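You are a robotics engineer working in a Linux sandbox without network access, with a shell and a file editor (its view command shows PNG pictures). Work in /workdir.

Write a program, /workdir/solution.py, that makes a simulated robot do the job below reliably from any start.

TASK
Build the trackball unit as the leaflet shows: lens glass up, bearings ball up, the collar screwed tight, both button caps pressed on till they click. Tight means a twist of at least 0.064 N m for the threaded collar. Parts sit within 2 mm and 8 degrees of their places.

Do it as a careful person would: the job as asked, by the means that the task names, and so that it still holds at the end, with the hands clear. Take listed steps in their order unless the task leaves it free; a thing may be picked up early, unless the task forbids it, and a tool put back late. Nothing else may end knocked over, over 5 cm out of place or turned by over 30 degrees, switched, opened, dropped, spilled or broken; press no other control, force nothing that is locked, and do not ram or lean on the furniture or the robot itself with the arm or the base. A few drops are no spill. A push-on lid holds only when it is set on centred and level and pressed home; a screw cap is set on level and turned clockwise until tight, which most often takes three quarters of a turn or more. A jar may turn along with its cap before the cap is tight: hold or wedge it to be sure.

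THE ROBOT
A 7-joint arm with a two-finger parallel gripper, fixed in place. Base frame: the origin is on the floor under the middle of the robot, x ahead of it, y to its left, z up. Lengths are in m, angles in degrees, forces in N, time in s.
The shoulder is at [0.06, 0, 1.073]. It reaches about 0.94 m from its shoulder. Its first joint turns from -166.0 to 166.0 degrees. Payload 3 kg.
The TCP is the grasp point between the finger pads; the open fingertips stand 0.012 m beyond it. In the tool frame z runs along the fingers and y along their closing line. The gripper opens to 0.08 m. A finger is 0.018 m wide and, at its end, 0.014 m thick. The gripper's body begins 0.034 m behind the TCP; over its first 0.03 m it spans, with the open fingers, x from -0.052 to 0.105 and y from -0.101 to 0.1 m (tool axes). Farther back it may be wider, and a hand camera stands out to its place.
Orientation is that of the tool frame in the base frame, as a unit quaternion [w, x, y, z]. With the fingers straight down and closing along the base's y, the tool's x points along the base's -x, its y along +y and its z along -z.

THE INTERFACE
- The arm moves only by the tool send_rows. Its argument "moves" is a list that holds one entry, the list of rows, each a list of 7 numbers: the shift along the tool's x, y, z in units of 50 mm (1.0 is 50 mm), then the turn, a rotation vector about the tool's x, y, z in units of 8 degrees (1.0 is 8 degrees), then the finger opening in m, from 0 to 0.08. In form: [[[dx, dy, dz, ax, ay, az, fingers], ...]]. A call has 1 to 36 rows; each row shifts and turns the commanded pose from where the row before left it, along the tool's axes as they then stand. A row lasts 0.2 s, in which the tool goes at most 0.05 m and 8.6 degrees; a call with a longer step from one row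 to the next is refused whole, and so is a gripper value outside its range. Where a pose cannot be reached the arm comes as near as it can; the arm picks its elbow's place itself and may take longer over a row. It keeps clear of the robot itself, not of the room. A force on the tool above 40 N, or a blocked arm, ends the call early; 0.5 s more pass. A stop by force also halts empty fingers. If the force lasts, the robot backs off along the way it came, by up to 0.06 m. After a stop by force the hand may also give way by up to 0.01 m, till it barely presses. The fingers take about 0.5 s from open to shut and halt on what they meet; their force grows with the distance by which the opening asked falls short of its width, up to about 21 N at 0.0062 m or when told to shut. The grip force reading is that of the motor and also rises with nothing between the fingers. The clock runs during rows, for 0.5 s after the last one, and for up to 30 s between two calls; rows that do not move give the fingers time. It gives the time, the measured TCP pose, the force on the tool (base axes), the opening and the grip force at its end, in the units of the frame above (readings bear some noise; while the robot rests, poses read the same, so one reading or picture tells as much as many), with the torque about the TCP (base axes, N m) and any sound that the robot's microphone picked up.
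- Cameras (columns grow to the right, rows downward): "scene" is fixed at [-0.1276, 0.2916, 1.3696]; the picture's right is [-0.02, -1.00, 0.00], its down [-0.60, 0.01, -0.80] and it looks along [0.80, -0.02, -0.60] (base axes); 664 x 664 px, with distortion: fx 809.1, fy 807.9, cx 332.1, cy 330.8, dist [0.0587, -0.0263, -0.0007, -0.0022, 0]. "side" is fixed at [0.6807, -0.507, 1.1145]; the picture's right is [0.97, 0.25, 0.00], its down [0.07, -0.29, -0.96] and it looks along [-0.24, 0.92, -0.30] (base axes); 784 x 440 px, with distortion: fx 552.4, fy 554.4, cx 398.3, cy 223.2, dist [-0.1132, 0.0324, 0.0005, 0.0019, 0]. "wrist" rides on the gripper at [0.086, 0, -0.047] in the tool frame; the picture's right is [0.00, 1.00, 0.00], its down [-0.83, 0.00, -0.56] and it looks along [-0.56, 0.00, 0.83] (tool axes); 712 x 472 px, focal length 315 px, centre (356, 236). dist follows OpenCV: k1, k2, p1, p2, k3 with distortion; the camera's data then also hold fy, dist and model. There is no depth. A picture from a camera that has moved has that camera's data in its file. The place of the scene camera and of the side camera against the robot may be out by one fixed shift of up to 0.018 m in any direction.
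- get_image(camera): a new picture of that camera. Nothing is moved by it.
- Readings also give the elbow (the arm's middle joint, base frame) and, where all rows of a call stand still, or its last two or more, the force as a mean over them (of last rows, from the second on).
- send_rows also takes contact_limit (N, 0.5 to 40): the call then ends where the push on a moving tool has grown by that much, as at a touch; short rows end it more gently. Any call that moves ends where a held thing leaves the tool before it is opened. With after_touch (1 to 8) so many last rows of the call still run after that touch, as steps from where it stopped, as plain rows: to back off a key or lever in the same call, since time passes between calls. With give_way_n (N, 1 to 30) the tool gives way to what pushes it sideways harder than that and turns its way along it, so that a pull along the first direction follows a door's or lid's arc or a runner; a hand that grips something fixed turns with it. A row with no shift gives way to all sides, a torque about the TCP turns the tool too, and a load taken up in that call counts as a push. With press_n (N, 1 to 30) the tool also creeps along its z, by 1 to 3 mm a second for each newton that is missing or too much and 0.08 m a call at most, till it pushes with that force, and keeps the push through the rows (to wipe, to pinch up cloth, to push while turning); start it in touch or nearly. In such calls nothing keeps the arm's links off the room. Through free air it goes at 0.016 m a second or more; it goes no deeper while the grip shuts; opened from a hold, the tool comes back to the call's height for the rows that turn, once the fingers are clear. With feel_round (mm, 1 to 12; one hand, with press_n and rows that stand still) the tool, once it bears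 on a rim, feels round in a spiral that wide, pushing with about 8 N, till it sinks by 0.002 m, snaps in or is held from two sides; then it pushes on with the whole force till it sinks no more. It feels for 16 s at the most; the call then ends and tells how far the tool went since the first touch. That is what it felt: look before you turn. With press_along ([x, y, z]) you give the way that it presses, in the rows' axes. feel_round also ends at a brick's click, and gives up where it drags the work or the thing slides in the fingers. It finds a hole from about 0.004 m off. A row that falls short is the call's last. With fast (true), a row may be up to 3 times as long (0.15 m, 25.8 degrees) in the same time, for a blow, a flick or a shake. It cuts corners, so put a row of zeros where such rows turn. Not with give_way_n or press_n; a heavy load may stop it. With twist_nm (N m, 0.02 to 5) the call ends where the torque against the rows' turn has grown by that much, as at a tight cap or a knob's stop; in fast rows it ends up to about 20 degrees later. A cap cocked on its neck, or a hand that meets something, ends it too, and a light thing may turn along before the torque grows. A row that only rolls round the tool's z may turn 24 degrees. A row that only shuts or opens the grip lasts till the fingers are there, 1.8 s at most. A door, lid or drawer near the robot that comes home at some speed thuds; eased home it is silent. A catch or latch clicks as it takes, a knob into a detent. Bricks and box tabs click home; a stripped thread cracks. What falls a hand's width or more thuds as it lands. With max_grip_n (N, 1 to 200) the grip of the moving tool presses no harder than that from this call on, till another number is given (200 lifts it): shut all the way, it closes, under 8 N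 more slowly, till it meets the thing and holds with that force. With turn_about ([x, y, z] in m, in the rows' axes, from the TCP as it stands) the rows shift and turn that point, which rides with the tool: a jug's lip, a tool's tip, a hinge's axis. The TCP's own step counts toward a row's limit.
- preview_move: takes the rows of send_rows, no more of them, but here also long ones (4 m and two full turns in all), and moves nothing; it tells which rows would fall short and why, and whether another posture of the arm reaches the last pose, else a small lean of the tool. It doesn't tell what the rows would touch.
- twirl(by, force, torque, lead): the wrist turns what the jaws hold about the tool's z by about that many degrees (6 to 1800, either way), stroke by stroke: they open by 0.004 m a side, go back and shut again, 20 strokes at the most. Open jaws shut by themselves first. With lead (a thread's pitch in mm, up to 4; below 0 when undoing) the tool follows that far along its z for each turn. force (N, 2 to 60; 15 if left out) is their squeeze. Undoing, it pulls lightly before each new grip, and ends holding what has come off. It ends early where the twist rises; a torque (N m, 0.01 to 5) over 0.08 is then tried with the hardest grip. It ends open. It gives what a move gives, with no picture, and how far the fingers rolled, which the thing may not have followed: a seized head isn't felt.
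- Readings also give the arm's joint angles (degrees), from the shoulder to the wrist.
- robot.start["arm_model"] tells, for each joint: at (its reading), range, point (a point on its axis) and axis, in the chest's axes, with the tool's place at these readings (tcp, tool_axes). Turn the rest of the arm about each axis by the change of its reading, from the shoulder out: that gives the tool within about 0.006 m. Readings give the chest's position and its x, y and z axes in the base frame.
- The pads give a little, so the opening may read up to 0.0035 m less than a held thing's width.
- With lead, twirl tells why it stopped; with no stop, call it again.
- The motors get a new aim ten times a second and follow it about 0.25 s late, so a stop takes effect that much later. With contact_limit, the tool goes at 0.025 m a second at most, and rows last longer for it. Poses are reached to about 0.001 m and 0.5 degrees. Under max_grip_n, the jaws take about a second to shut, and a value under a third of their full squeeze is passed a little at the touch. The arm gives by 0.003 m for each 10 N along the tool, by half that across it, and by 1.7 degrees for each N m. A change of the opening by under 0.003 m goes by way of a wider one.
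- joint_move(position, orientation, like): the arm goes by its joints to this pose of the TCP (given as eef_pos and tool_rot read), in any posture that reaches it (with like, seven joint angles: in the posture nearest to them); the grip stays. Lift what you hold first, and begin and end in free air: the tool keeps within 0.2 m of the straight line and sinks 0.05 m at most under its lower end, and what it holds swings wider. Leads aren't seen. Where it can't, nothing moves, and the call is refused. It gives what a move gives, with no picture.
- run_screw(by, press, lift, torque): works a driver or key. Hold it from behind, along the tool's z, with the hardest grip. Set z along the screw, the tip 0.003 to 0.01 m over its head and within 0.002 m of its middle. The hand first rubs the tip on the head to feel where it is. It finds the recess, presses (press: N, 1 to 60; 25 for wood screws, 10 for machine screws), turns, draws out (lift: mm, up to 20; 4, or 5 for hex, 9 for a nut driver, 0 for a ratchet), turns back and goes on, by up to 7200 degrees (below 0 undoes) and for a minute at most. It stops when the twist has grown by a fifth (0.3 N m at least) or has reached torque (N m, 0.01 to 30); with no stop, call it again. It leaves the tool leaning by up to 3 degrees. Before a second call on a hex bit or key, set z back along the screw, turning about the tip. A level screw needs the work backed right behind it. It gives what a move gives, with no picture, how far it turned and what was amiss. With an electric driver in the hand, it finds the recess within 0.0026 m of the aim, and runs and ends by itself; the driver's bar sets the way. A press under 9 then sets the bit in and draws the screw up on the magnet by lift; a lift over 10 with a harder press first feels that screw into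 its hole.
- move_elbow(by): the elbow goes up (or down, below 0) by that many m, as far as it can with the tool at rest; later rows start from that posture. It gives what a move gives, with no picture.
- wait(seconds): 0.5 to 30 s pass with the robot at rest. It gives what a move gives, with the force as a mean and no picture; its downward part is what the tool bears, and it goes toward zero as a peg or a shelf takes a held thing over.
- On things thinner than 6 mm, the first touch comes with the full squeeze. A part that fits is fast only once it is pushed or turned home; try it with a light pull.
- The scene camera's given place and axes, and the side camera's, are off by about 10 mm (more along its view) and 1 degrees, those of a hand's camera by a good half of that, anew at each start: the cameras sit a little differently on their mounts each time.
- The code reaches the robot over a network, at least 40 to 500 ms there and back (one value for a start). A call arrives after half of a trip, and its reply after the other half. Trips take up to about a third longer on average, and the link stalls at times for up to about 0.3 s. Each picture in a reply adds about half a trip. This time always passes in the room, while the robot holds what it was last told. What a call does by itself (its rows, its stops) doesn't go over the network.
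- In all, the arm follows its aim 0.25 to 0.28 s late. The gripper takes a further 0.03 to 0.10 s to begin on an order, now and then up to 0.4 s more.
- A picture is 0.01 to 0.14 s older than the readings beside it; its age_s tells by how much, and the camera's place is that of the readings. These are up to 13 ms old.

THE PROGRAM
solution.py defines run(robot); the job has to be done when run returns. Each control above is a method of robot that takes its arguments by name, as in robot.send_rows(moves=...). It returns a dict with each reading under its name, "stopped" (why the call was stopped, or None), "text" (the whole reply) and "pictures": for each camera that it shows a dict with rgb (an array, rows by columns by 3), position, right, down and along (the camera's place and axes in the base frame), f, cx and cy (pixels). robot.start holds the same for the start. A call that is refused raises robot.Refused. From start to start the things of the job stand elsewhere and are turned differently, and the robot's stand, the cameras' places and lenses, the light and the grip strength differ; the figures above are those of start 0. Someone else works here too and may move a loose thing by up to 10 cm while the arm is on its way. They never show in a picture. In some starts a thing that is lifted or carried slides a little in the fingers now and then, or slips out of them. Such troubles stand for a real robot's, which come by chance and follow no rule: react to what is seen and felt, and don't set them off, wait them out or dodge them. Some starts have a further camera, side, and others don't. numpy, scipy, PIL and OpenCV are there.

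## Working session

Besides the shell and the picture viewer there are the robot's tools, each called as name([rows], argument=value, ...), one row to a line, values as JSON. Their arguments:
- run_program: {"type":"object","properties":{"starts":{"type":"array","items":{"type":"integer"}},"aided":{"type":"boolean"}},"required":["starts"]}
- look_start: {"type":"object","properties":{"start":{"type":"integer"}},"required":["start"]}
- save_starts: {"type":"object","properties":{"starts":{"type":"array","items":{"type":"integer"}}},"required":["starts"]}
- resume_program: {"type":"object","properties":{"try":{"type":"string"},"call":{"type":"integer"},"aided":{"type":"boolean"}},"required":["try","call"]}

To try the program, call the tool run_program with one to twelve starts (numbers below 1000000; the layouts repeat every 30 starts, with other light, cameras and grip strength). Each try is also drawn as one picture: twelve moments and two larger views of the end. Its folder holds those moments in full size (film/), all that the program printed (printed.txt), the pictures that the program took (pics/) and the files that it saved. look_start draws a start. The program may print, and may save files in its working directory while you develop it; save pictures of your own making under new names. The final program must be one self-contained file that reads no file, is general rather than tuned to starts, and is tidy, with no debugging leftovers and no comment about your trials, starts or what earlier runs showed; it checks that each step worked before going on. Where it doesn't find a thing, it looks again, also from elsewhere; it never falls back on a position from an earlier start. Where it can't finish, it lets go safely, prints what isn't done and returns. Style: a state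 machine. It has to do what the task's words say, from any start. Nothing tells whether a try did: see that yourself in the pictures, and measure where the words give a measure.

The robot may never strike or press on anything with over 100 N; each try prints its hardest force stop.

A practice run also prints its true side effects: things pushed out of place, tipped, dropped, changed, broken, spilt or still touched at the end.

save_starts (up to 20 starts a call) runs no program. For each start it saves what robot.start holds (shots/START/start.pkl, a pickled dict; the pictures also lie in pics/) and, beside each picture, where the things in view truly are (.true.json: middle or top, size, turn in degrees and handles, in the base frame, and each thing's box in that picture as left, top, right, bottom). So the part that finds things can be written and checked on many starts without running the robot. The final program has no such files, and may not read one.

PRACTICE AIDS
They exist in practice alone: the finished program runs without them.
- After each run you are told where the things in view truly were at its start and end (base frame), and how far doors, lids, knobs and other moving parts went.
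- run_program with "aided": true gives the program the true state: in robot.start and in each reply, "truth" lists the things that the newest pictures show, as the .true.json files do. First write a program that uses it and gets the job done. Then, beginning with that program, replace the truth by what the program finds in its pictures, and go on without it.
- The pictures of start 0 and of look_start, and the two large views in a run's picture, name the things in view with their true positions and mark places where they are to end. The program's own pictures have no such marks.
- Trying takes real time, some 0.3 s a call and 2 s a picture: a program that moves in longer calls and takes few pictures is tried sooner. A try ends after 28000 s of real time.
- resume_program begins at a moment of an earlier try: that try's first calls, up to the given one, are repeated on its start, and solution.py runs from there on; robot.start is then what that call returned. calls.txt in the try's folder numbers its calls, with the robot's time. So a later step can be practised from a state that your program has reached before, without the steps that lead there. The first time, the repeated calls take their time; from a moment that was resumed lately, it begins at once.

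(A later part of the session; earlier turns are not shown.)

```bash
cd /workdir && cat src/50_plan.py src/dev_tail.py; cat tmp/lg.sh tmp/judge.py tmp/v.py tmp/dev.py tmp/sub.py tmp/slides.py; ls runs; df -h . | tail -1
```

```text
# ---------------------------------------------------------------- the leaflet's steps, and grasps for them

@dataclass(eq=False)
class Step:
    """One part and its place; heights are over the underside of the foot."""
    kind: Kind
    at: np.ndarray            # its place on the foot
    home: float               # height of its underside when it is in place
    entry: float              # height at which it meets what guides it
    release: float            # height at which it is let go
    tips: float               # height of the fingertips over its underside while it is held
    tool_yaws: tuple = tuple(range(0, 360, 15))   # in the foot's frame; the first is preferred if only two
    offset: float = 0.0       # the fingers keep this much farther from the foot's middle than the part

    def goal(self, foot, z=None):
        return Thing(self.kind, foot.at(self.at + UP * (self.home if z is None else z)), foot.R)


CARRIER_TOP = BOSS_TOP + BOARD.height + CARRIER.height
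MIDDLE = np.zeros(3)
STEPS = (
    Step(BOARD, MIDDLE, BOSS_TOP, PIN_TOP, BOSS_TOP + 3.2, -2.5),
    Step(CARRIER, MIDDLE, CARRIER_TOP - 14, PIN_TOP, CARRIER_TOP - 14, 4),
    Step(LENS, MIDDLE, 28.4, CARRIER_TOP, 35, 6),
    *[Step(BEARING, at, 33.3, CARRIER_TOP, 35.6, 5.5, (bearing_of(at) + 180, bearing_of(at)), 2) for at in POCKETS],
    Step(BALL, MIDDLE, 44.2, 48, 44.2, 9),
    Step(COLLAR, MIDDLE, PLATE_TOP, CARRIER_TOP, 20.5, 22),
    *[Step(kind, at, 16.8, 23, 16.8, 5, (bearing_of(at) + 180, bearing_of(at))) for kind, at in zip(CAPS, SWITCHES)],
)


@dataclass
class Transfer:
    """Where the hand takes a thing, and where it lets it go."""
    thing: Thing
    grasp: Pose
    opening: float
    release: Pose


def width_across(thing, yaw):
    """The width between fingers that close on a thing at this yaw; the foot is held by its boss."""
    return np.ptp(thing.at(BOSS if thing.kind is FOOT else thing.kind.points) @ polar(1, yaw + 90))


def pinch(place, tips, yaw, pitch=0.0, aside=0.0):
    """The pose with the fingers round place and their lowest corner at the height tips."""
    pose = Pose(np.zeros(3), yaw, pitch)
    corners = np.array([[-9, 0, 12], [9, 0, 12]]) @ pose.R.T
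    lead = pose.R @ [np.clip(aside - pitch / 5, -9, 9), 0, 12]
    return pose.shifted([*(place - lead)[:2], tips - corners[:, 2].min()]).unwound()


def tip_height(world, thing, wanted):
    """The height of the fingertips round a thing; they reach below it only where it is on the stand."""
    on_stand = world.stand and thing.bottom > world.stand.top - 2 and flat(thing.p - world.stand.p) < 15
    return thing.bottom + (wanted if on_stand else max(wanted, 0.2))


def grasp_room(world, thing, pose):
    """Free space round a grasp, and the opening to come in with."""
    for gap in (12, 6):
        opening = width_across(thing, pose.yaw) + gap
        room = world.without(thing).clearance(pose, opening)
        if room > 2:
            break
    return min(room, gap), opening


def mount_poses(world, step, margin=3):
    """The tool poses at which a step can be done, each with its merit."""
    goal, poses = step.goal(world.foot, step.release), []
    others = replace(world, foot=None, fitted=[])
    outward = world.foot.R @ step.at / max(np.linalg.norm(step.at), 1)
    for rank, yaw in enumerate(step.tool_yaws):
        pose = pinch(goal.p + step.offset * outward, goal.p[2] + step.tips, world.foot.yaw + yaw)
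        room = min(others.clearance(pose, width_across(goal, pose.yaw) + 8), pose.spare_reach() - 5)
        if room > margin:
            liked = -20 * rank if len(step.tool_yaws) == 2 else -abs(pose.yaw - azimuth(pose.p)) / 30
            poses.append((min(room, 15) + liked, pose))
    return poses


def plan_mounting(world, step, thing):
    """The best way to take a thing straight to its place, or None."""
    if thing.tilt > 10:
        return None
    goal, places = step.goal(world.foot), mount_poses(world.without(thing), step)
    rooms, plans = {}, []
    for merit, place in places:
        if thing.kind in KEYED:
            yaws = [place.yaw + thing.yaw - goal.yaw + half for half in ((0, 180) if thing.kind in CAPS else (0,))]
        else:
            yaws = range(0, 360, 10)
        for yaw in yaws:
            aside = rot_z(yaw - place.yaw) @ (place.p - goal.p)
            grasp = pinch(thing.p + aside, tip_height(world, thing, step.tips), yaw)
            key = tuple(np.round([*grasp.p, grasp.yaw], 1))
            if key not in rooms:
                rooms[key] = grasp_room(world, thing, grasp)
            room, opening = rooms[key]
            if room > 1:
                plans.append((merit + 3 * room - abs(grasp.yaw - place.yaw) / 40, Transfer(thing, grasp, opening, place)))
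    return max(plans, key=lambda plan: plan[0])[1] if plans else None


def upright_holds(thing):
    """Ways to hold a standing thing: (cost, place, height of the tips, yaw, pitch, aside, pitch to let go at)."""
    yaws = thing.yaw + np.arange(0, 360, 90) if thing.kind in CAPS else range(0, 360, 15)
    heights = {BOARD: (-3,), BALL: (7,), COLLAR: (18,)}.get(thing.kind, (2, 5))
    for yaw, tips, pitch, aside in itertools.product(yaws, heights, range(-20, 51, 10), (0, -6, 6, -11, 11)):
        if abs(aside - pitch / 5) < 10.5 and (pitch or abs(aside) < 7):
            yield abs(pitch) / 5 + tips / 2 + abs(aside), thing.middle, tips, yaw, pitch, aside, pitch


def leaning_holds(thing):
    """Ways to hold a thing that leans, lies or is upside down; the wrist rights it as far as it can."""
    if thing.tilt < 135:
        headings = [bearing_of(thing.R[:, 2])]
    else:
        headings = [thing.yaw, thing.yaw + 180] if thing.kind in CAPS else range(0, 360, 20)
    tips = max(1, (thing.top - thing.bottom) / 2 - 10)
    grip_at = thing.at(UP * 8.5) if thing.kind in SMALL and 45 < thing.tilt < 135 else thing.middle
    for heading, side, pitch in itertools.product(headings, (1, -1), (-22, -10, 0, 10, 20, 30, 45)):
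        yaw, end = heading + 90 - 90 * side, np.clip(pitch - side * thing.tilt, -22, 45)
        left = thing.tilt - abs(end - pitch)
        if left < 27 or (thing.tilt > 135 and left < 117):
            yield abs(pitch) / 10 + abs(end) / 20 - side - 40, grip_at, tips, yaw, pitch, 0, end
        if thing.tilt > 45:
            yield abs(pitch) / 5, thing.middle, tips, yaw, pitch, 0, pitch


def moving_grasps(world, thing):
    """Grasps good enough to carry a thing to another spot: (pose, opening, pitch to let go at); best first."""
    holds = leaning_holds(thing) if thing.tilt > 10 else upright_holds(thing)
    grasps = []
    for cost, place, tips, yaw, pitch, aside, end in sorted(holds, key=lambda hold: hold[0]):
        grasp = pinch(place, tip_height(world, thing, tips), yaw, pitch, aside)
        room, opening = grasp_room(world, thing, grasp)
        if room > 0.5:
            grasps.append((cost - 2 * min(room, 6) - min(grasp.spare_reach(), 25) / 5, grasp, opening, end))
        if len(grasps) == 25:
            break
    return [grasp[1:] for grasp in sorted(grasps, key=lambda grasp: grasp[0])]


def settled(thing, floor):
    """How a thing comes to rest when it is let go just over a level."""
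    leaning = polar(1, bearing_of(thing.R[:, 2]) + 90)
    turn = Rotation.from_rotvec(leaning * (90 * round(thing.tilt / 90) - thing.tilt), degrees=True)
    return resting(thing.kind, thing.middle, floor, turn.as_matrix() @ thing.R)


def plan_move(world, step, thing):
    """A way to put a thing, stood up if it lies, on a spot from which it can go on; or None."""
    others = world.without(thing)
    for (grasp, opening, pitch), spot in itertools.product(moving_grasps(world, thing)[:5], others.free_spots(thing.p)[:60:6]):
        load = thing.within(grasp.p, grasp.R)
        for turn in sorted(range(-180, 180, 30), key=abs):
            release = Pose(np.zeros(3), grasp.yaw + turn + azimuth(spot) - azimuth(thing.p), pitch)
            turned = load.carried(release.p, release.R)
            lowest = min(turned.bottom, (FINGER @ release.R[2]).min() - 0.3)
            release = release.shifted([*(spot - turned.middle)[:2], spot[2] - lowest]).unwound()
            put = load.carried(release.p, release.R)
            put = settled(put, spot[2])
            after = replace(others, loose=others.loose + [put])
            if others.clearance(release, opening) > 0.5 and (
                    plan_mounting(after, step, put) if put.tilt < 10 else
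                    any(first.pitch != last for first, _, last in moving_grasps(after, put))):
                return Transfer(thing, grasp, opening, release)
    return None


def foot_suits(world, margin=4):
    """Whether the hand can do every step with the foot where it is; loose parts will be gone by then."""
    bare = replace(world, loose=[])
    return all(len(mount_poses(bare, step, margin)) >= (10 if len(step.tool_yaws) > 2 else 1) for step in STEPS[::-1])


def plan_foot_shift(world, margin):
    """The smallest slide of the foot after which it suits, or None."""
    foot, inward = world.foot, azimuth(world.foot.p) + 180
    others, rim = replace(world, foot=None, fitted=[], table=-np.inf), slab(64, 38, 16, (0, 8))
    rim = np.vstack([rim + share * (np.roll(rim, 1, 0) - rim) for share in np.arange(0, 1, 0.05)])
    options = itertools.product((15, 30, 45, 60, 80), (0, -20, 20, -45, 45, -70, 70), (0, -13, 13, -26, 26))
    for length, side, turn in sorted(options, key=lambda option: option[0] + abs(option[2]) / 2 + abs(option[1]) / 20):
        shift = polar(length, inward + side)
        way = [foot.moved(shift * share, rot_z(turn * share)) for share in np.linspace(0.1, 1, 10)]
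        after = replace(world, foot=way[-1])
        if min(others.distance(stage.at(rim)).min() for stage in way) < 4 or not foot_suits(after, margin):
            continue
        for pitch, yaw in itertools.product((0, -10, 10, 20), sorted(range(-90, 195, 15), key=abs)):
            grasp = pinch(foot.p, foot.p[2] + PLATE_TOP + 1.5, azimuth(foot.p) + yaw, pitch)
            release = grasp.turned(turn, foot.p).shifted(shift)
            if world.clearance(grasp, 54) > 1 and after.clearance(release, 54) > 1:
                return Transfer(foot, grasp, 54, release)
    return None




# ======== development only
import pickle, time, io, base64, traceback, os
KINDS = {k.name: k for k in (FOOT, TRAY, STAND, LEAFLET, *PARTS)}
class _P(pickle.Pickler):
    def persistent_id(self, o): return o.name if isinstance(o, Kind) else None
    def reducer_override(self, o):
        if isinstance(o, type) and o.__name__ in ('Thing','World','Pose','Transfer','Optics','TopView'): return (str, (o.__name__,))
        if type(o).__name__ in ('Thing','World','Pose','Transfer','Optics','TopView'): return (dict, (dict(_cls=type(o).__name__, **o.__dict__),))
        return NotImplemented
class _U(pickle.Unpickler):
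    def persistent_load(self, n): return KINDS[n]
def _rebuild(o):
    if isinstance(o, dict):
        d = {k: _rebuild(v) for k, v in o.items() if k != '_cls'}
        if '_cls' in o:
            x = object.__new__(globals()[o['_cls']]); x.__dict__.update(d); return x
        return d
    if isinstance(o, (list, tuple)): return type(o)(_rebuild(v) for v in o)
    return o
def _dumps(o):
    f = io.BytesIO(); _P(f).dump(o); return f.getvalue()
def _loads(b): return _rebuild(_U(io.BytesIO(b)).load())
def _fmt(w):
    if isinstance(w, (float, np.floating)): return f'{w:.2f}'
    if isinstance(w, np.ndarray): return str(w.round(2).tolist())
    return str(w)
class _Spy:
    def __init__(s, robot): s.r = robot; s.n = CALL0; s.start = robot.start; s.Refused = robot.Refused; s.pics = []; s.truth = {}; s.b = None; s.f = open('dev.log', 'w'); s.c = open('calls.log', 'w')
    def __getattr__(s, name):
        def call(**k):
            d = getattr(s.r, name)(**k); s.n += 1
            if name == 'get_image':
                b = s.b; pic = dict(d['pictures'][k['camera']]); rgb = pic.pop('rgb')
                s.pics.append(dict(call=s.n, tag=b.tag, pic=pic, png=cv2.imencode('.png', rgb[:, :, ::-1])[1].tobytes(), opening=b.arm.width, truth=d.get('truth'), mount=b.optics.mount.copy(), table_colour=b.optics.table_colour, known=_dumps((replace(b.world, top_view=None), b.load))))
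            else:
                ex = [l for l in d['text'].split('\n') if not l.split(':')[0] in ('time_s','eef_pos','tool_rot','wrist_force','wrist_torque','grip_width','finger_force','joint angles','elbow','chest position','chest axes',"joints allow a turn about the tool's z of")]
                print(s.n, s.b.tag, len(k.get('moves', [[]])[0]), {a: v for a, v in k.items() if a not in ('moves', 'max_grip_n')}, d['time_s'], (np.array(d['eef_pos'])*1000).round(1).tolist(), d['wrist_force'], d['wrist_torque'], d['grip_width'], d['finger_force'], ex, file=s.c, flush=True)
            if d.get('truth'): s.last = d['truth']
            return d
        return call
def run(robot):
    spy = _Spy(robot); t0 = time.time(); c0 = time.process_time()
    b = object.__new__(Builder); spy.b = b; b.tag = ''
    def note(*w): print(spy.n, b.tag, *map(_fmt, w), file=spy.f, flush=True)
    if RESUME:
        b.robot = spy; b.arm = Arm(spy); st = _loads(base64.b64decode(RESUME)); b.arm.__dict__.update(st.pop('_arm')); first = st.pop('_state'); b.__dict__.update(st); b.overview = []
    else:
        b.__init__(spy); first = 'find_work'
    b.note = note; snaps = {}
    def wrap_state(name):
        f = getattr(b, name)
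        def g():
            k = len(b.world.fitted); b.tag = f'{name}:{STEPS[k].kind.name if k < len(STEPS) else "end"}{k}'
            st = {a: v for a, v in b.__dict__.items() if a not in ('robot', 'arm', 'overview') and not callable(v)}
            st['world'] = replace(b.world, top_view=None); st['_arm'] = {a: v for a, v in b.arm.__dict__.items() if a not in ('robot', 'reply')}; st['_state'] = name
            snaps[spy.n] = _dumps(st); note(f'>> t={b.arm.reply["time_s"]} real={time.time()-t0:.0f} cpu={time.process_time()-c0:.0f}')
            try: return f()
            except Trouble as e: note('TROUBLE', e); raise
        g.__name__ = name; setattr(b, name, g)
    for name in STATES: wrap_state(name)
    def spy_on(name):
        f = getattr(b, name)
        def g(*a, **k):
            old = b.load; r = f(*a, **k)
            if name == 'refit': note(' refit', r.kind.name, 'd', r.p - a[1].p, wrap(r.yaw - a[1].yaw), 's', r.score)
            elif b.load: note(' ' + name, b.load.p, b.load.R[:2, 2] * 57.3, b.load.yaw, 's', b.load.score, 'w', b.arm.width)
            return r
        setattr(b, name, g)
    for name in ('refit', 'take', 'check_load'): spy_on(name)
    try: b.run(getattr(b, first))
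    except Exception: print(traceback.format_exc()[-1500:])
    note('END', f'real={time.time()-t0:.0f}')
    pickle.dump(dict(pics=spy.pics, snaps=snaps, top=_dumps(b.world.top_view)), open('log.pkl', 'wb'))
#!/bin/bash
# lg.sh RUN [pattern to drop]
for f in /workdir/runs/$1*/dev.log; do echo "== $f"; grep -v -E "${2:->>|refit| take |   down|check_load|release.* foot|stroke.*None| found | feet }" $f | sed -E 's/, / /g; s/stopped in row ([0-9]+): /r\1 /; s/; the commanded pose.*//; s/ [a-z_]+:/ /; s/r[0-9]+ (the torque|it sank).*//' | cut -c1-150; done
# judge.py RUN: true end state in the foot's frame, from the last aided picture
exec(open('/workdir/tmp/dev.py').read())
for d in sorted(glob.glob(f'/workdir/runs/{sys.argv[1]}*')):
    log=open(d+'/dev.log').read().split('\n'); tr=[l for l in log if 'TROUBLE' in l]
    pk=[l for l in log if ' peck ' in l]
    print(d[14:],log[-2][:60],'| pecks',len(pk),'| troubles',len(tr))
# v.py RUN calls [half]: crops round the TCP, or whole pictures with half=0
exec(open('/workdir/tmp/dev.py').read())
P=pics(sys.argv[1]); half=int(sys.argv[3]) if sys.argv[3:] else 70; ims=[]
for c in map(int,sys.argv[2].split(',')):
    c=min(P,key=lambda k:abs(k-c)); v=P[c]
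    if half: ims.append(crop(v,v.tcp+v.tool_axes[:,2]*16,half,things=[v.load.carried(v.tcp,v.tool_axes)] if v.load else [],label=f'{c} {v.tag}'))
    else:
        im=v.rgb[:,:,::-1].copy(); cv2.putText(im,f'{c} {v.tag}',(4,16),0,.55,(0,0,255),2); ims.append(im)
sheet(ims,min(len(ims),4 if half else 2))
import glob,pickle,sys,time
for _f in sorted(glob.glob('/workdir/src/[0-9]*.py')): exec(compile(open(_f).read(),_f,'exec'))
np.set_printoptions(precision=2,suppress=True,linewidth=200)
def load(run,mount=None):
    L=pickle.load(open(f'/workdir/runs/{run}/log.pkl','rb')); m=Optics() if mount is None else mount
    V=[View(l['pic'],m,l.get('opening',80)) for l in L]
    T={}
    for l in L:
        for t in l['truth'] or []: T[(t['name'],tuple(t['centre']))]=t
    return L,V,m,list(T.values())
SURVEYS=[f.split('/')[3] for f in sorted(glob.glob('/workdir/runs/01[45]_*/log.pkl'))]
def draw(view,things,crop=None,size=480,fingers=False):
    im=view.rgb[:,:,::-1].copy()
    if crop is None: A=np.array([[1.,0,0],[0,1,0]]); out=im
    else:
        c=view.project(things[0].middle); k=size/2/crop; A=np.array([[k,0,size/2-k*c[0]],[0,k,size/2-k*c[1]]]); out=cv2.warpAffine(im,A,(size,size),flags=cv2.INTER_CUBIC)
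    B=[t.at(b) for t in things for b,_ in t.kind.outline]
    if fingers: B+=[b@view.tool_axes.T+view.tcp for b in finger_bodies(view.opening)]
    for b in B:
        for u in view.project(silhouette(view,b,2.5)[0]):
            u=A@[*u,1]
            if abs(u).max()<3000: cv2.circle(out,tuple((u*16).astype(int)),14,(255,0,255),-1,cv2.LINE_AA,4)
    return out
def sheet(ims,n,name='a'):
    ims=list(ims)
    while len(ims)%n: ims.append(ims[0]*0)
    cv2.imwrite(f'/workdir/tmp/{name}.png',np.vstack([np.hstack(ims[i:i+n]) for i in range(0,len(ims),n)]))
CALL0=0
exec(open('/workdir/src/dev_tail.py').read())
def pics(run):
    L=pickle.load(open(glob.glob(f'/workdir/runs/{run}*/log.pkl')[0],'rb'))['pics']; out={}
    for l in L:
        rgb=cv2.imdecode(np.frombuffer(l['png'],np.uint8),1)[:,:,::-1]
        v=View(dict(l['pic'],rgb=rgb),Optics(l['mount'].copy(),l['table_colour']),l['opening']); v.tag=l['tag']; v.truth=l['truth']; v.world,v.load=_loads(l['known']); out[l['call']]=v
    return out
def crop(v,at,half=60,size=360,things=(),label=''):
    im=v.rgb[:,:,::-1].copy(); c=v.project(np.array(at,float)); k=size/2/half; A=np.array([[k,0,size/2-k*c[0]],[0,k,size/2-k*c[1]]]); out=cv2.warpAffine(im,A,(size,size),flags=cv2.INTER_CUBIC)
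    for b in [t.at(b) for t in things for b,_ in t.kind.outline]:
        for u in v.project(silhouette(v,b,2.5)[0]):
            u=A@[*u,1]
            if abs(u).max()<3000: cv2.circle(out,tuple((u*16).astype(int)),12,(255,0,255),-1,cv2.LINE_AA,4)
    cv2.putText(out,label,(4,16),0,.55,(0,0,255),2); return out
def sub(p,a,b):
    p='/workdir/src/'+p; s=open(p).read(); assert s.count(a)==1,(p,a,s.count(a)); open(p,'w').write(s.replace(a,b))
def between(p,a,b,new):
    p='/workdir/src/'+p; s=open(p).read(); i=s.index(a); j=s.index(b,i+1) if b else len(s); open(p,'w').write(s[:i]+new+s[j:])
exec(open('/workdir/tmp/dev.py').read())
NM={'board':'board','carrier':'carrier','lens':'lens','bearing':'ball bearing','ball':'red ball','collar':'collar','orange cap':'cap','white cap':'cap'}
for run in sys.argv[1:]:
    P=pics(run)
    for c,v in P.items():
        if v.opening>60 or not v.truth: continue
        k=v.tag.split(':')[1].rstrip('0123456789')
        if k not in NM: continue
        ts=[t for t in v.truth if NM[k] in t['name']]
        if not ts: continue
        t=min(ts,key=lambda t:np.linalg.norm(np.array(t['centre'])*1000-v.tcp))
        l=(np.array(t['centre'])*1000-v.tcp)@v.tool_axes
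        if np.linalg.norm(l)<25 and abs(l[1])<3 and v.tag.split(':')[0] in('pick','insert','put_aside','experiment'): print(run,c,v.tag,l.round(1),'tilt',t['tilt'],'yaw',round(wrap(t['yaw']-bearing_of(v.tool_axes[:,0]))),'w',v.opening.__round__(1))
003_start0
004_start0
005_start0
006_start0
007_start0
008_start0
009_start0
010_start0
011_start0
012_start0
013_start0
014_start31
014_start32
015_start30
015_start33
015_start34
015_start35
015_start36
015_start37
015_start38
015_start39
015_start40
015_start41
015_start42
015_start43
016_start0
017_start0
018_start0
018_start31
019_start0
019_start31
020_start61
020_start62
020_start65
020_start71
/dev/vda        252G  2.0G   80G   3% /
```

```bash
cd /workdir && ls -la runs/020*/ && tmp/lg.sh 020_start61 'xxxx' | grep -n -E "cap" | head -80
```

```text
runs/020_start61/:
total 1276
drwxr-xr-x  2 agent agent    4096 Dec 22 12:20 .
drwxr-xr-x 37 agent agent    4096 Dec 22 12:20 ..
-rw-r--r--  1 agent agent   55381 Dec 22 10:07 calls.log
-rw-r--r--  1 agent agent   11071 Jan  1  1970 calls.txt
-rw-r--r--  1 agent agent   21401 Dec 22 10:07 dev.log
-rw-r--r--  1 agent agent 1105468 Jan  1  1970 film.png
-rw-r--r--  1 agent agent     200 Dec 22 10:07 printed.txt
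-rw-r--r--  1 agent agent   94115 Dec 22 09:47 solution.py

runs/020_start62/:
total 35300
drwxr-xr-x  2 agent agent     4096 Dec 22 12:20 .
drwxr-xr-x 37 agent agent     4096 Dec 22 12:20 ..
-rw-r--r--  1 agent agent    40579 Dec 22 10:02 calls.log
-rw-r--r--  1 agent agent     8074 Jan  1  1970 calls.txt
-rw-r--r--  1 agent agent    16205 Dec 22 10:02 dev.log
-rw-r--r--  1 agent agent  1107587 Jan  1  1970 film.png
-rw-r--r--  1 agent agent 34861866 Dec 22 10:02 log.pkl
-rw-r--r--  1 agent agent      176 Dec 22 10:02 printed.txt
-rw-r--r--  1 agent agent    94115 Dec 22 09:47 solution.py

runs/020_start65/:
total 34176
drwxr-xr-x  2 agent agent     4096 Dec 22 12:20 .
drwxr-xr-x 37 agent agent     4096 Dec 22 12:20 ..
-rw-r--r--  1 agent agent    37589 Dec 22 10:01 calls.log
-rw-r--r--  1 agent agent     7613 Jan  1  1970 calls.txt
-rw-r--r--  1 agent agent    15757 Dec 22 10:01 dev.log
-rw-r--r--  1 agent agent  1076644 Jan  1  1970 film.png
-rw-r--r--  1 agent agent 33745730 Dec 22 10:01 log.pkl
-rw-r--r--  1 agent agent       70 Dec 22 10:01 printed.txt
-rw-r--r--  1 agent agent    94115 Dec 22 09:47 solution.py

runs/020_start71/:
total 31172
drwxr-xr-x  2 agent agent     4096 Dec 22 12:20 .
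drwxr-xr-x 37 agent agent     4096 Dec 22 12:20 ..
-rw-r--r--  1 agent agent    36597 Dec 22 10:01 calls.log
-rw-r--r--  1 agent agent     7242 Jan  1  1970 calls.txt
-rw-r--r--  1 agent agent    15367 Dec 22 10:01 dev.log
-rw-r--r--  1 agent agent  1164698 Jan  1  1970 film.png
-rw-r--r--  1 agent agent 30583966 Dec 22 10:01 log.pkl
-rw-r--r--  1 agent agent       77 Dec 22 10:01 printed.txt
-rw-r--r--  1 agent agent    94115 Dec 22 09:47 solution.py
235:378 orange cap8 >> t=814.1 real=950 cpu=48
236:382 orange cap8 >> t=822.9 real=956 cpu=49
237:386 orange cap8  refit orange cap d [-2.35 -0.15 0.0] 0.05 s 0.00
238:386 orange cap8 TROUBLE the orange cap is not where it was
239:386 orange cap8 >> t=830.2 real=961 cpu=49
240:387 orange cap8 >> t=831.8 real=961 cpu=49
241:393 orange cap8  refit foot d [-0.27 0.18 0.0] 0.49 s 0.83
242:393 orange cap8 foot [-0.27 0.18 0.0] 0.49 0.83
243:393 orange cap8  refit orange cap d [0.01 0.02 -0.0] 0.01 s 0.00
244:393 orange cap8  refit orange cap d [-0.01 -0.01 -0.39] -0.02 s 0.00
245:393 orange cap8  refit orange cap d [-0.0 -0.02 -0.19] 0.01 s 0.00
246:393 orange cap8  refit orange cap d [-0.03 -0.17 2.93] -0.25 s 0.02
247:393 orange cap8 seen [-0.17 -0.01 11.93] 0.28 -0.25 0.02
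248:393 orange cap8 >> t=848.3 real=975 cpu=52
249:399 orange cap8 >> t=864.5 real=985 cpu=52
250:403 orange cap8  refit orange cap d [-0.15 -0.49 0.0] 0.07 s 0.53
251:406 orange cap8  take [0.19 0.0 16.99] [0.0 0.0] 0.00 s 0.53 w 39.10
252:406 orange cap8 >> t=876.7 real=992 cpu=52
253:409 orange cap8  load 0.66 0.89 [2.06 0.02 -0.49] 7.38
254:409 orange cap8  check_load [1.57 0.02 17.05] [-7.74 0.01] -0.11 s 0.89 w 39.10
255:409 orange cap8  refit foot d [0.37 0.28 0.0] -0.35 s 0.69
256:415 orange cap8 lowered -0.48 [0.21 -0.72 -0.52]
257:416 orange cap8 press False 5.02 [2.18 0.63 4.77] 
258:418 orange cap8  load 0.93 0.94 [0.26 0.02 -0.16] 1.22
259:418 orange cap8  check_load [1.45 0.02 17.1] [-8.21 0.02] -0.19 s 0.93 w 39.10
260:418 orange cap8  refit foot d [0.35 0.53 0.0] -0.56 s 0.68
261:423 orange cap8 lowered -0.16 [0.4 -0.67 -0.23]
262:424 orange cap8 press False 5.04 [2.31 0.79 4.75] 
263:426 orange cap8  load 0.94 0.94 [0.19 0.02 -0.12] 0.61
264:426 orange cap8  check_load [1.51 0.03 17.05] [-8.36 0.02] -0.17 s 0.94 w 39.10
265:426 orange cap8  refit foot d [0.3 0.45 0.0] -0.25 s 0.85
266:432 orange cap8 lowered -0.41 [-0.03 -0.66 -0.4]
267:433 orange cap8 press False 4.90 [2.56 0.14 4.57] 
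268:435 orange cap8  load 0.94 0.94 [0.14 0.01 -0.09] 0.54
269:435 orange cap8  check_load [1.58 0.03 17.0] [-8.45 0.01] -0.15 s 0.94 w 39.10
270:435 orange cap8  refit foot d [0.28 0.57 0.0] -0.20 s 0.88
271:440 orange cap8 lowered -0.55 [-0.35 -0.12 -0.5]
272:441 orange cap8 press False 4.96 [2.47 0.23 4.64] 
273:442 orange cap8 TROUBLE the orange cap does not go in
274:442 orange cap8 >> t=949.6 real=1086 cpu=53
275:442 orange cap8 >> t=949.6 real=1086 cpu=53
276:445 orange cap8  load 0.78 0.92 [-3.11 0.03 1.38] 8.04
277:445 orange cap8  check_load [-1.17 0.05 18.12] [-0.17 0.01] -0.06 s 0.92 w 39.10
278:448 orange cap8 >> t=964.3 real=1098 cpu=53
279:454 orange cap8  refit foot d [0.02 0.05 0.0] -0.03 s 0.82
280:454 orange cap8 foot [0.02 0.05 0.0] -0.03 0.82
281:454 orange cap8 >> t=977.1 real=1107 cpu=54
282:454 orange cap8 >> t=977.1 real=1107 cpu=54
283:459 orange cap8 >> t=991.2 real=1116 cpu=54
284:463 orange cap8  refit orange cap d [0.08 -0.39 0.0] -0.19 s 0.71
285:466 orange cap8  take [-1.17 0.03 17.09] [-0.01 -0.26] 180.00 s 0.71 w 39.10
286:466 orange cap8 >> t=1004.9 real=1123 cpu=54
287:469 orange cap8  load 0.69 0.96 [-0.62 0.01 1.18] 4.38
288:469 orange cap8  check_load [-2.22 0.04 18.78] [-4.42 -0.26] -179.98 s 0.96 w 39.10
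289:469 orange cap8  refit foot d [-0.03 -0.23 0.0] -0.01 s 0.84
290:472 orange cap8 lowered 5.57 [-0.85 0.31 5.64]
291:473 orange cap8 press True 7.84 [-1.48 -0.02 7.9] 
292:473 orange cap8 >> t=1021.8 real=1141 cpu=54
293:476 orange cap8 foot [0.06 0.07 0.0] -0.04 0.94
294:476 orange cap8  refit orange cap d [0.0 0.0 0.0] 0.00 s 0.00
295:476 orange cap8  refit orange cap d [0.0 0.0 0.0] 0.00 s 0.00
296:476 orange cap8  refit orange cap d [0.0 0.0 0.0] 0.00 s 0.00
297:476 orange cap8  refit orange cap d [0.0 0.0 0.0] 0.00 s 0.00
298:476 orange cap8 seen [0.0 0.0 0.0] 0.00 0.00 0.00
299:476 orange cap8 TROUBLE the orange cap is not seen to sit right
300:476 orange cap8 >> t=1024.8 real=1145 cpu=54
301:477 orange cap8 >> t=1026.4 real=1145 cpu=54
302:483 orange cap8  refit foot d [-0.15 -0.12 0.0] 0.18 s 0.63
303:483 orange cap8 foot [-0.15 -0.12 0.0] 0.18 0.63
304:483 orange cap8  refit orange cap d [0.03 -0.25 -0.03] 0.24 s 0.69
305:483 orange cap8  refit orange cap d [0.03 -0.27 -2.5] 0.22 s 0.69
306:483 orange cap8  refit orange cap d [0.11 -0.36 -5.32] -0.26 s 0.67
307:483 orange cap8  refit orange cap d [0.19 0.03 1.62] -0.05 s 0.38
308:483 orange cap8 seen [-0.23 -0.09 -0.03] 3.75 0.24 0.69
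309:483 orange cap8 >> t=1039.2 real=1155 cpu=55
310:483 white cap9 >> t=1039.2 real=1155 cpu=55
311:488 white cap9 >> t=1054.5 real=1164 cpu=55
312:492 white cap9  refit white cap d [-0.11 -1.03 0.0] 0.37 s 0.61
313:495 white cap9  take [-0.39 -0.02 16.99] [0.28 0.2] -180.00 s 0.61 w 38.70
314:495 white cap9 >> t=1069.0 real=1171 cpu=55
```

```bash
cd /workdir && for r in 020_start62 020_start65 020_start71 019_start0; do tmp/lg.sh $r '>>|refit' | grep -E "cap|==" ; done; python3 tmp/slides.py 020_start62 020_start65 020_start71 019_start0 | grep cap
```

```text
== /workdir/runs/020_start62/dev.log
313 orange cap8  take [-0.88 0.02 13.98] [0.04 -0.23] -90.00 s 0.90 w 19.20
316 orange cap8  load 0.95 0.96 [0.28 0.0 -0.19] 0.29
316 orange cap8  check_load [-0.16 0.03 13.79] [0.38 -0.22] -89.88 s 0.95 w 19.20
330 orange cap8  take [1.0 0.03 16.97] [-0.15 -0.33] -180.00 s 0.71 w 39.30
332 orange cap8  load 0.95 0.97 [0.65 0.05 -0.42] 1.04
332 orange cap8  check_load [1.31 0.03 16.86] [-0.1 -0.33] -179.84 s 0.95 w 39.30
338 orange cap8 lowered 1.58 [-0.12 -0.23 1.58]
339 orange cap8 press True 6.39 [0.42 0.07 6.38] 
342 orange cap8 foot [-0.72 1.0 0.0] -0.07 0.74
342 orange cap8 seen [0.77 0.02 -0.21] 1.98 0.92 0.83
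353 white cap9  take [-0.72 0.0 16.58] [0.0 0.0] -0.00 s 0.68 w 39.30
356 white cap9  load 0.55 0.64 [0.48 0.0 -0.26] 1.45
356 white cap9  check_load [-1.0 0.01 16.28] [-1.07 -0.0] 0.21 s 0.64 w 39.30
362 white cap9 lowered 4.38 [0.19 -0.2 4.37]
363 white cap9 press True 6.19 [-0.65 -1.04 6.19] 
366 white cap9 foot [0.65 -0.5 0.0] -0.11 0.79
366 white cap9 seen [0.0 0.0 0.0] 0.00 0.00 0.00
366 white cap9 TROUBLE the white cap is not seen to sit right
373 white cap9 foot [0.06 -0.0 0.0] -0.14 0.57
373 white cap9 seen [0.11 -0.04 -0.37] 1.95 0.01 0.79
== /workdir/runs/020_start65/dev.log
289 orange cap8 TROUBLE the orange cap is not where it was
296 orange cap8 foot [-0.14 -0.22 0.0] -0.06 0.81
296 orange cap8 seen [-0.03 -0.01 10.13] 0.09 -0.02 0.01
312 orange cap8  take [0.98 0.01 16.96] [-0.1 -0.13] 0.00 s 0.62 w 39.10
315 orange cap8  load 0.94 0.97 [0.6 0.02 -0.32] 1.41
315 orange cap8  check_load [1.5 0.01 17.09] [-0.44 -0.13] -0.28 s 0.94 w 39.10
319 orange cap8 lowered 1.13 [0.0 0.12 1.14]
320 orange cap8 press True 6.23 [0.65 0.05 6.23] 
323 orange cap8 foot [1.24 -0.42 0.0] 0.07 0.75
323 orange cap8 seen [0.83 -0.03 -0.4] 0.86 0.64 0.85
342 white cap9  take [0.32 -0.01 17.47] [-0.09 0.07] -0.00 s 0.65 w 39.10
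344 white cap9  load 0.72 0.78 [-0.95 0.01 0.49] 2.07
344 white cap9  check_load [-1.61 0.0 18.33] [1.93 0.06] -0.45 s 0.78 w 39.10
348 white cap9 lowered 5.90 [-1.2 -0.15 5.87]
349 white cap9 press True 6.97 [-0.82 -0.16 6.98] 
352 white cap9 foot [0.68 -0.05 0.0] 0.07 0.65
352 white cap9 seen [0.85 -0.1 0.68] 2.94 -0.67 0.80
== /workdir/runs/020_start71/dev.log
294 orange cap8  take [-1.28 -0.01 17.34] [0.23 0.11] -180.00 s 0.71 w 39.20
296 orange cap8  load 0.96 0.98 [0.5 0.02 -0.31] 1.77
296 orange cap8  check_load [-1.6 -0.01 17.66] [-0.57 0.11] 179.84 s 0.96 w 39.20
302 orange cap8 lowered 1.90 [-0.15 -0.57 1.9]
303 orange cap8 press True 6.71 [0.06 -0.19 6.69] 
306 orange cap8 foot [-0.1 0.8 0.0] 0.04 0.87
306 orange cap8 seen [0.65 0.02 -0.48] 2.46 -0.07 0.91
317 white cap9  take [0.2 -0.02 17.85] [0.15 0.21] 0.00 s 0.60 w 39.20
321 white cap9  load 0.29 0.48 [1.28 0.01 -0.99] 0.56
321 white cap9  check_load [0.58 -0.01 16.6] [-0.7 0.21] 0.10 s 0.48 w 39.20
324 white cap9 lowered 0.16 [0.3 -0.91 0.15]
325 white cap9 press True 5.26 [1.19 -0.12 5.24] 
328 white cap9 foot [0.13 0.52 0.0] -0.21 0.90
328 white cap9 seen [0.0 0.0 0.0] 0.00 0.00 0.00
328 white cap9 TROUBLE the white cap is not seen to sit right
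335 white cap9 foot [-0.32 -1.59 0.0] 0.23 0.63
335 white cap9 seen [0.36 0.09 -0.26] 3.78 -0.32 0.79
== /workdir/runs/019_start0/dev.log
241 orange cap8  take [-6.6 0.0 16.23] [19.82 -0.0] 0.00 s 0.77 w 38.70
244 orange cap8  load 0.93 0.94 [0.02 0.0 -0.05] 1.11
244 orange cap8  check_load [-6.42 -0.01 15.83] [19.93 0.09] 0.25 s 0.93 w 38.70
260 orange cap8  take [-0.21 -0.01 16.91] [0.34 0.07] -180.00 s 0.65 w 39.10
263 orange cap8  load 0.97 0.99 [0.42 0.01 -0.26] 1.23
263 orange cap8  check_load [-0.47 -0.01 16.8] [-0.09 0.07] 179.34 s 0.97 w 39.10
265 orange cap8 lowered 5.09 [0.13 -0.0 5.08]
266 orange cap8 press True 6.19 [0.11 -0.14 6.18] 
269 orange cap8 foot [-0.85 0.93 0.0] -0.05 0.86
269 orange cap8 seen [0.75 -0.02 -0.43] 1.25 -0.62 0.91
281 white cap9  take [-0.43 0.02 16.81] [0.14 -0.21] -180.00 s 0.65 w 38.60
284 white cap9  load 0.75 0.82 [-0.85 -0.0 0.5] 2.03
284 white cap9  check_load [-0.6 0.02 17.3] [1.15 -0.21] 179.90 s 0.75 w 38.60
290 white cap9 lowered 5.19 [0.2 -0.23 5.19]
291 white cap9 press True 6.38 [0.37 0.17 6.4] 
294 white cap9 foot [1.18 -1.51 0.0] -0.08 0.82
294 white cap9 seen [-1.29 0.06 0.07] 2.75 -0.52 0.82
020_start62 316 pick:orange cap8 [-0.3  0.1  7.6] tilt 0 yaw 90 w 19.2
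020_start62 332 insert:orange cap8 [ 1.4 -0.3 10.7] tilt 0 yaw 0 w 39.3
020_start62 356 insert:white cap9 [-0.7  0.1 10.5] tilt 0 yaw -180 w 39.3
020_start65 315 insert:orange cap8 [ 1.   0.5 10.9] tilt 1 yaw -180 w 39.1
020_start65 344 insert:white cap9 [-0.1  0.5 11.4] tilt 0 yaw 0 w 39.1
020_start71 296 insert:orange cap8 [-1.3 -0.  11.2] tilt 0 yaw 180 w 39.2
020_start71 321 insert:white cap9 [-0.1  0.3 12.1] tilt 1 yaw 180 w 39.2
019_start0 244 pick:orange cap8 [-5.3 -0.3 10.2] tilt 1 yaw 0 w 38.7
019_start0 263 insert:orange cap8 [-1.2  0.3 10.9] tilt 0 yaw 0 w 39.1
019_start0 284 insert:white cap9 [-0.4 -0.  11.2] tilt 0 yaw -180 w 38.6
```

```bash
cd /workdir && ls runs/*/log.pkl | tr '\n' ' '; python3 tmp/slides.py 020_start62 020_start65 020_start71 019_start0 019_start31 018_start31 018_start0 2>&1 | grep -v cap | cut -c5-; for r in 020_start61; do tmp/lg.sh $r '>>|refit|down' | grep -E "load|take" | head -60; done
```

```text
runs/003_start0/log.pkl runs/006_start0/log.pkl runs/007_start0/log.pkl runs/008_start0/log.pkl runs/010_start0/log.pkl runs/012_start0/log.pkl runs/014_start31/log.pkl runs/014_start32/log.pkl runs/015_start30/log.pkl runs/015_start33/log.pkl runs/015_start34/log.pkl runs/015_start35/log.pkl runs/015_start36/log.pkl runs/015_start41/log.pkl runs/015_start43/log.pkl runs/016_start0/log.pkl runs/017_start0/log.pkl runs/018_start0/log.pkl runs/018_start31/log.pkl runs/019_start0/log.pkl runs/020_start62/log.pkl runs/020_start65/log.pkl runs/020_start71/log.pkl start62 34 pick:board0 [-2.8  1.6 23.4] tilt 0 yaw 60 w 56.0
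start62 40 insert:board0 [-1.  -0.3  6.6] tilt 1 yaw 60 w 43.3
start62 86 insert:carrier1 [-0.   0.4  9.6] tilt 0 yaw 90 w 43.9
start62 109 insert:lens2 [-0.5 -0.2 10.5] tilt 0 yaw -1 w 10.9
start62 150 insert:bearing3 [-1.7  0.3 10. ] tilt 1 yaw -29 w 8.7
start62 172 insert:bearing4 [-0.5  0.  10.1] tilt 0 yaw -106 w 8.9
start62 193 pick:bearing5 [1.7 0.1 8.3] tilt 0 yaw -167 w 9.4
start62 210 insert:bearing5 [-1.7  0.3 10.7] tilt 0 yaw 177 w 8.5
start62 235 insert:ball6 [0.2 0.1 4.6] tilt 2 yaw -47 w 32.7
start62 257 insert:collar7 [ 1.  -0.6  7. ] tilt 0 yaw -17 w 53.4
start65 35 pick:board0 [-1.  -0.1 20.9] tilt 0 yaw -75 w 55.9
start65 41 insert:board0 [-1.1  0.2  7.3] tilt 1 yaw -75 w 43.1
start65 66 insert:carrier1 [0.2 0.3 9.3] tilt 0 yaw -75 w 43.7
start65 95 pick:lens2 [-1.  -0.4 10.3] tilt 0 yaw -83 w 11.2
start65 112 insert:lens2 [ 0.  -0.2 12. ] tilt 0 yaw -129 w 10.8
start65 142 insert:bearing3 [-1.9  0.2  9.3] tilt 0 yaw -113 w 8.8
start65 170 insert:bearing4 [-2.  -0.5  9.1] tilt 0 yaw -40 w 9.3
start65 192 insert:bearing5 [-1.1 -0.4  9.7] tilt 1 yaw -68 w 8.7
start65 213 insert:ball6 [0.4 0.  3.7] tilt 1 yaw 100 w 32.8
start65 235 insert:collar7 [ 1.6 -0.5  7.7] tilt 0 yaw 42 w 53.5
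start71 34 pick:board0 [ 1.5  0.7 21.3] tilt 0 yaw 60 w 56.0
start71 40 insert:board0 [ 0.6 -0.3  7.7] tilt 0 yaw 60 w 43.2
start71 67 insert:carrier1 [-1.   0.4 10.2] tilt 0 yaw 30 w 43.8
start71 91 pick:lens2 [10.8 -0.2  9.9] tilt 2 yaw -148 w 11.3
start71 108 insert:lens2 [ 1.1  0.3 11.4] tilt 0 yaw -126 w 11.0
start71 137 insert:bearing3 [-1.5 -0.1 10.9] tilt 0 yaw 16 w 8.9
start71 160 insert:bearing4 [ 4.1  0.2 10.6] tilt 0 yaw -23 w 8.6
start71 191 insert:bearing5 [0.8 0.1 9.2] tilt 0 yaw 73 w 9.1
start71 214 insert:ball6 [ 1.5 -0.3  3.8] tilt 1 yaw 18 w 32.9
start71 236 insert:collar7 [ 0.1 -0.3  9.6] tilt 0 yaw 4 w 54.0
start0 34 pick:board0 [ 0.2  0.3 21.3] tilt 0 yaw 90 w 56.0
start0 40 insert:board0 [ 0.5 -0.3  7.5] tilt 0 yaw 90 w 43.1
start0 62 insert:carrier1 [ 0.5 -0.3  8.3] tilt 1 yaw 0 w 43.8
start0 84 insert:lens2 [ 0.6 -0.1 10.2] tilt 0 yaw -150 w 11.2
start0 104 insert:bearing3 [-2.3  0.1  9.3] tilt 0 yaw -29 w 9.3
start0 129 insert:bearing4 [-1.9  0.4  8.5] tilt 0 yaw -56 w 9.0
start0 152 insert:bearing5 [-2.5  0.3  9.2] tilt 0 yaw -83 w 8.8
start0 172 insert:ball6 [0.3 0.  4.7] tilt 1 yaw -104 w 32.9
start0 191 insert:collar7 [-0.  -0.6  8.8] tilt 0 yaw -164 w 53.3
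eback (most recent call last):
le "/workdir/tmp/slides.py", line 4, in <module>
P=pics(run)
le "<string>", line 31, in pics
xError: list index out of range
32 board0  take [4.94 -0.07 31.0] [-9.97 0.22] 163.30 s 0.67 w 45.20
79 board0  take [-0.86 0.0 9.69] [0.06 -0.22] -150.01 s 0.86 w 42.90
82 board0  load 0.90 0.90 [-0.12 0.01 0.08] 0.33
82 board0  check_load [-1.0 0.02 9.96] [-0.08 -0.22] -150.06 s 0.90 w 42.90
104 carrier1  take [0.91 0.0 15.89] [0.0 0.0] 164.90 s 0.81 w 43.70
107 carrier1  load 0.84 0.84 [-0.03 0.01 0.02] 0.29
107 carrier1  check_load [0.51 0.02 16.04] [-0.19 0.0] 164.84 s 0.84 w 43.70
127 lens2  take [-9.22 -0.05 6.81] [49.74 0.42] -179.68 s 0.90 w 11.10
130 lens2  load 0.92 0.95 [-0.3 0.02 0.17] 90.02
130 lens2  check_load [-9.93 -0.03 6.95] [49.58 0.21] -179.92 s 0.95 w 11.10
146 lens2  take [-5.9 0.01 12.22] [53.06 -0.13] 0.80 s 0.88 w 11.00
149 lens2  load 0.78 0.92 [-1.11 -0.05 2.36] 16.58
149 lens2  check_load [-7.75 -0.04 14.39] [50.41 0.46] 1.22 s 0.92 w 11.00
163 lens2  take [-0.5 0.02 18.0] [-0.16 -0.2] -116.05 s 0.91 w 10.80
166 lens2  load 0.90 0.92 [-0.44 -0.01 0.28] 0.32
166 lens2  check_load [-0.52 0.02 18.3] [-0.12 -0.2] -116.05 s 0.90 w 10.80
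198 bearing3  take [-2.54 0.0 17.31] [-0.46 -0.0] -176.40 s 0.74 w 9.10
201 bearing3  load 0.89 0.90 [-0.12 -0.0 -0.01] 1.11
201 bearing3  check_load [-2.55 -0.0 17.35] [-0.41 -0.0] -176.40 s 0.89 w 9.10
230 bearing4  take [-1.97 -0.0 18.59] [0.0 0.0] -97.29 s 0.71 w 9.10
233 bearing4  load 0.83 0.90 [-1.38 -0.0 1.05] 0.27
233 bearing4  check_load [-2.27 -0.0 18.43] [0.05 -0.0] -97.29 s 0.83 w 9.10
259 bearing5  take [-2.31 -0.01 17.39] [-0.05 0.1] 47.08 s 0.87 w 9.00
262 bearing5  load 0.90 0.96 [0.71 -0.0 -0.49] 0.47
262 bearing5  check_load [-2.56 -0.02 17.04] [-0.2 0.1] 47.08 s 0.90 w 9.00
295 ball6  take [0.16 0.09 20.25] [0.14 -0.31] -135.01 s 0.87 w 32.90
298 ball6  load 0.66 0.66 [-0.01 0.0 -0.07] 0.78
298 ball6  check_load [1.02 0.1 20.22] [0.11 -0.31] -135.02 s 0.66 w 32.90
316 collar7  take [-14.59 -0.01 28.63] [28.48 0.03] 18.23 s 0.66 w 53.20
319 collar7  load 0.77 0.86 [-0.12 -0.02 0.27] 1.23
319 collar7  check_load [-15.31 -0.04 28.91] [27.67 0.1] 18.21 s 0.86 w 53.20
333 collar7  take [0.39 -0.1 34.19] [-0.35 0.21] -129.87 s 0.62 w 53.10
336 collar7  load 0.64 0.68 [-0.34 -0.03 0.01] 1.35
336 collar7  check_load [0.12 -0.14 34.22] [1.1 0.21] -130.00 s 0.68 w 53.10
406 orange cap8  take [0.19 0.0 16.99] [0.0 0.0] 0.00 s 0.53 w 39.10
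409 orange cap8  load 0.66 0.89 [2.06 0.02 -0.49] 7.38
409 orange cap8  check_load [1.57 0.02 17.05] [-7.74 0.01] -0.11 s 0.89 w 39.10
418 orange cap8  load 0.93 0.94 [0.26 0.02 -0.16] 1.22
418 orange cap8  check_load [1.45 0.02 17.1] [-8.21 0.02] -0.19 s 0.93 w 39.10
426 orange cap8  load 0.94 0.94 [0.19 0.02 -0.12] 0.61
426 orange cap8  check_load [1.51 0.03 17.05] [-8.36 0.02] -0.17 s 0.94 w 39.10
435 orange cap8  load 0.94 0.94 [0.14 0.01 -0.09] 0.54
435 orange cap8  check_load [1.58 0.03 17.0] [-8.45 0.01] -0.15 s 0.94 w 39.10
445 orange cap8  load 0.78 0.92 [-3.11 0.03 1.38] 8.04
445 orange cap8  check_load [-1.17 0.05 18.12] [-0.17 0.01] -0.06 s 0.92 w 39.10
466 orange cap8  take [-1.17 0.03 17.09] [-0.01 -0.26] 180.00 s 0.71 w 39.10
469 orange cap8  load 0.69 0.96 [-0.62 0.01 1.18] 4.38
469 orange cap8  check_load [-2.22 0.04 18.78] [-4.42 -0.26] -179.98 s 0.96 w 39.10
495 white cap9  take [-0.39 -0.02 16.99] [0.28 0.2] -180.00 s 0.61 w 38.70
497 white cap9  load 0.67 0.75 [-1.22 -0.02 0.7] 1.81
497 white cap9  check_load [-2.54 -0.03 18.23] [1.94 0.2] 179.88 s 0.75 w 39.00
```

```bash
cd /workdir && grep -h -o "heard[^']*" runs/0{16,17,18,19,20}*/calls.log | sort | uniq -c; grep -h -E "collar7 peck" runs/0{19,20}*/dev.log; grep -h -E "press_n': 15" runs/020_start61/calls.log | cut -c1-420 | head -3; tmp/lg.sh 020_start61 'xxxx' | sed -n 1,30p
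```

```text
     11 heard: snap
196 insert:collar7 peck True [0.06, 0.04, 18.88] [0.06, -0.08, 2.3]
380 insert:collar7 peck True [0.64, 0.01, 18.84] [0.01, 0.14, -1.1]
342 insert:collar7 peck True [-0.71, -0.03, 19.1] [0.58, 1.09, -0.09]
264 insert:collar7 peck True [-0.23, 0.68, 17.65] [1.59, -1.36, 0.27]
244 insert:collar7 peck True [0.16, -0.0, 18.79] [-0.78, -0.57, 3.1]
243 insert:collar7 peck True [-0.41, 0.01, 19.17] [0.45, 0.41, -0.3]
416 insert:orange cap8 2 {'press_n': 15, 'feel_round': 2} 899.7 [584.9, 583.3, 775.8] [-0.1, -1.6, 3.4] [-0.02, 0.02, 0.01] 0.0391 17.6 ['mean force: [-1.02, -1.89, 7.27]', 'the tool went since the first touch: [-0.002, -0.0014, -0.0051]', 'stopped in row 2: it sank and bears again, or is held from two sides; the commanded pose is now the measured one']
424 insert:orange cap8 2 {'press_n': 15, 'feel_round': 2} 914.8 [584.8, 583.2, 775.8] [-1.4, -1.4, 2.7] [-0.08, 0.03, 0.05] 0.0391 17.5 ['mean force: [-1.83, -3.79, 6.54]', 'the tool went since the first touch: [-0.0017, -0.0008, -0.0049]', 'stopped in row 2: it sank and bears again, or is held from two sides; the commanded pose is now the measured one']
433 insert:orange cap8 2 {'press_n': 15, 'feel_round': 2} 931.7 [585.1, 582.8, 775.9] [-0.8, 0.3, 3.7] [-0.03, 0.02, 0.01] 0.0391 17.9 ['mean force: [-1.48, -1.43, 7.26]', 'the tool went since the first touch: [-0.0015, -0.0018, -0.0052]', 'stopped in row 2: it sank and bears again, or is held from two sides; the commanded pose is now the measured one']
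== /workdir/runs/020_start61/dev.log
0 board0 >> t=0.0 real=0 cpu=0
1 board0 >> t=1.9 real=1 cpu=0
17 board0 found 0.66 0.60 0.62
17 board0 >> t=33.2 real=58 cpu=14
25 board0  refit foot d [-0.7 -1.04 0.99] 0.17 s 0.81
25 board0  refit foot d [-0.7 -1.04 0.99] 0.17 s 0.74
25 board0 feet 0.81 0.74
25 board0 >> t=66.7 real=85 cpu=16
29 board0  refit foot d [0.04 -0.32 0.0] -0.07 s 0.67
32 board0  take [4.94 -0.07 31.0] [-9.97 0.22] 163.30 s 0.67 w 45.20
35 board0 >> t=92.1 real=101 cpu=17
41 board0  refit foot d [0.6 3.85 0.0] -3.50 s 0.20
41 board0 foot [0.6 3.85 0.0] -3.50 0.20
41 board0 TROUBLE the foot is not where it was
41 board0 >> t=104.8 real=113 cpu=18
42 board0 >> t=106.5 real=114 cpu=18
43 board0 >> t=112.5 real=117 cpu=18
59 board0 found 0.51 0.58 0.63
59 board0 >> t=148.5 real=162 cpu=31
67 board0  refit foot d [-0.58 -0.32 1.18] 0.19 s 0.72
67 board0  refit foot d [-0.58 -0.32 1.17] 0.19 s 0.66
67 board0 feet 0.72 0.66
67 board0 >> t=180.2 real=188 cpu=33
67 board0 >> t=180.2 real=188 cpu=33
72 board0 >> t=197.2 real=202 cpu=34
76 board0  refit board d [-0.32 -0.53 0.0] 0.15 s 0.86
79 board0  take [-0.86 0.0 9.69] [0.06 -0.22] -150.01 s 0.86 w 42.90
79 board0 >> t=210.6 real=215 cpu=34
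82 board0  load 0.90 0.90 [-0.12 0.01 0.08] 0.33
```

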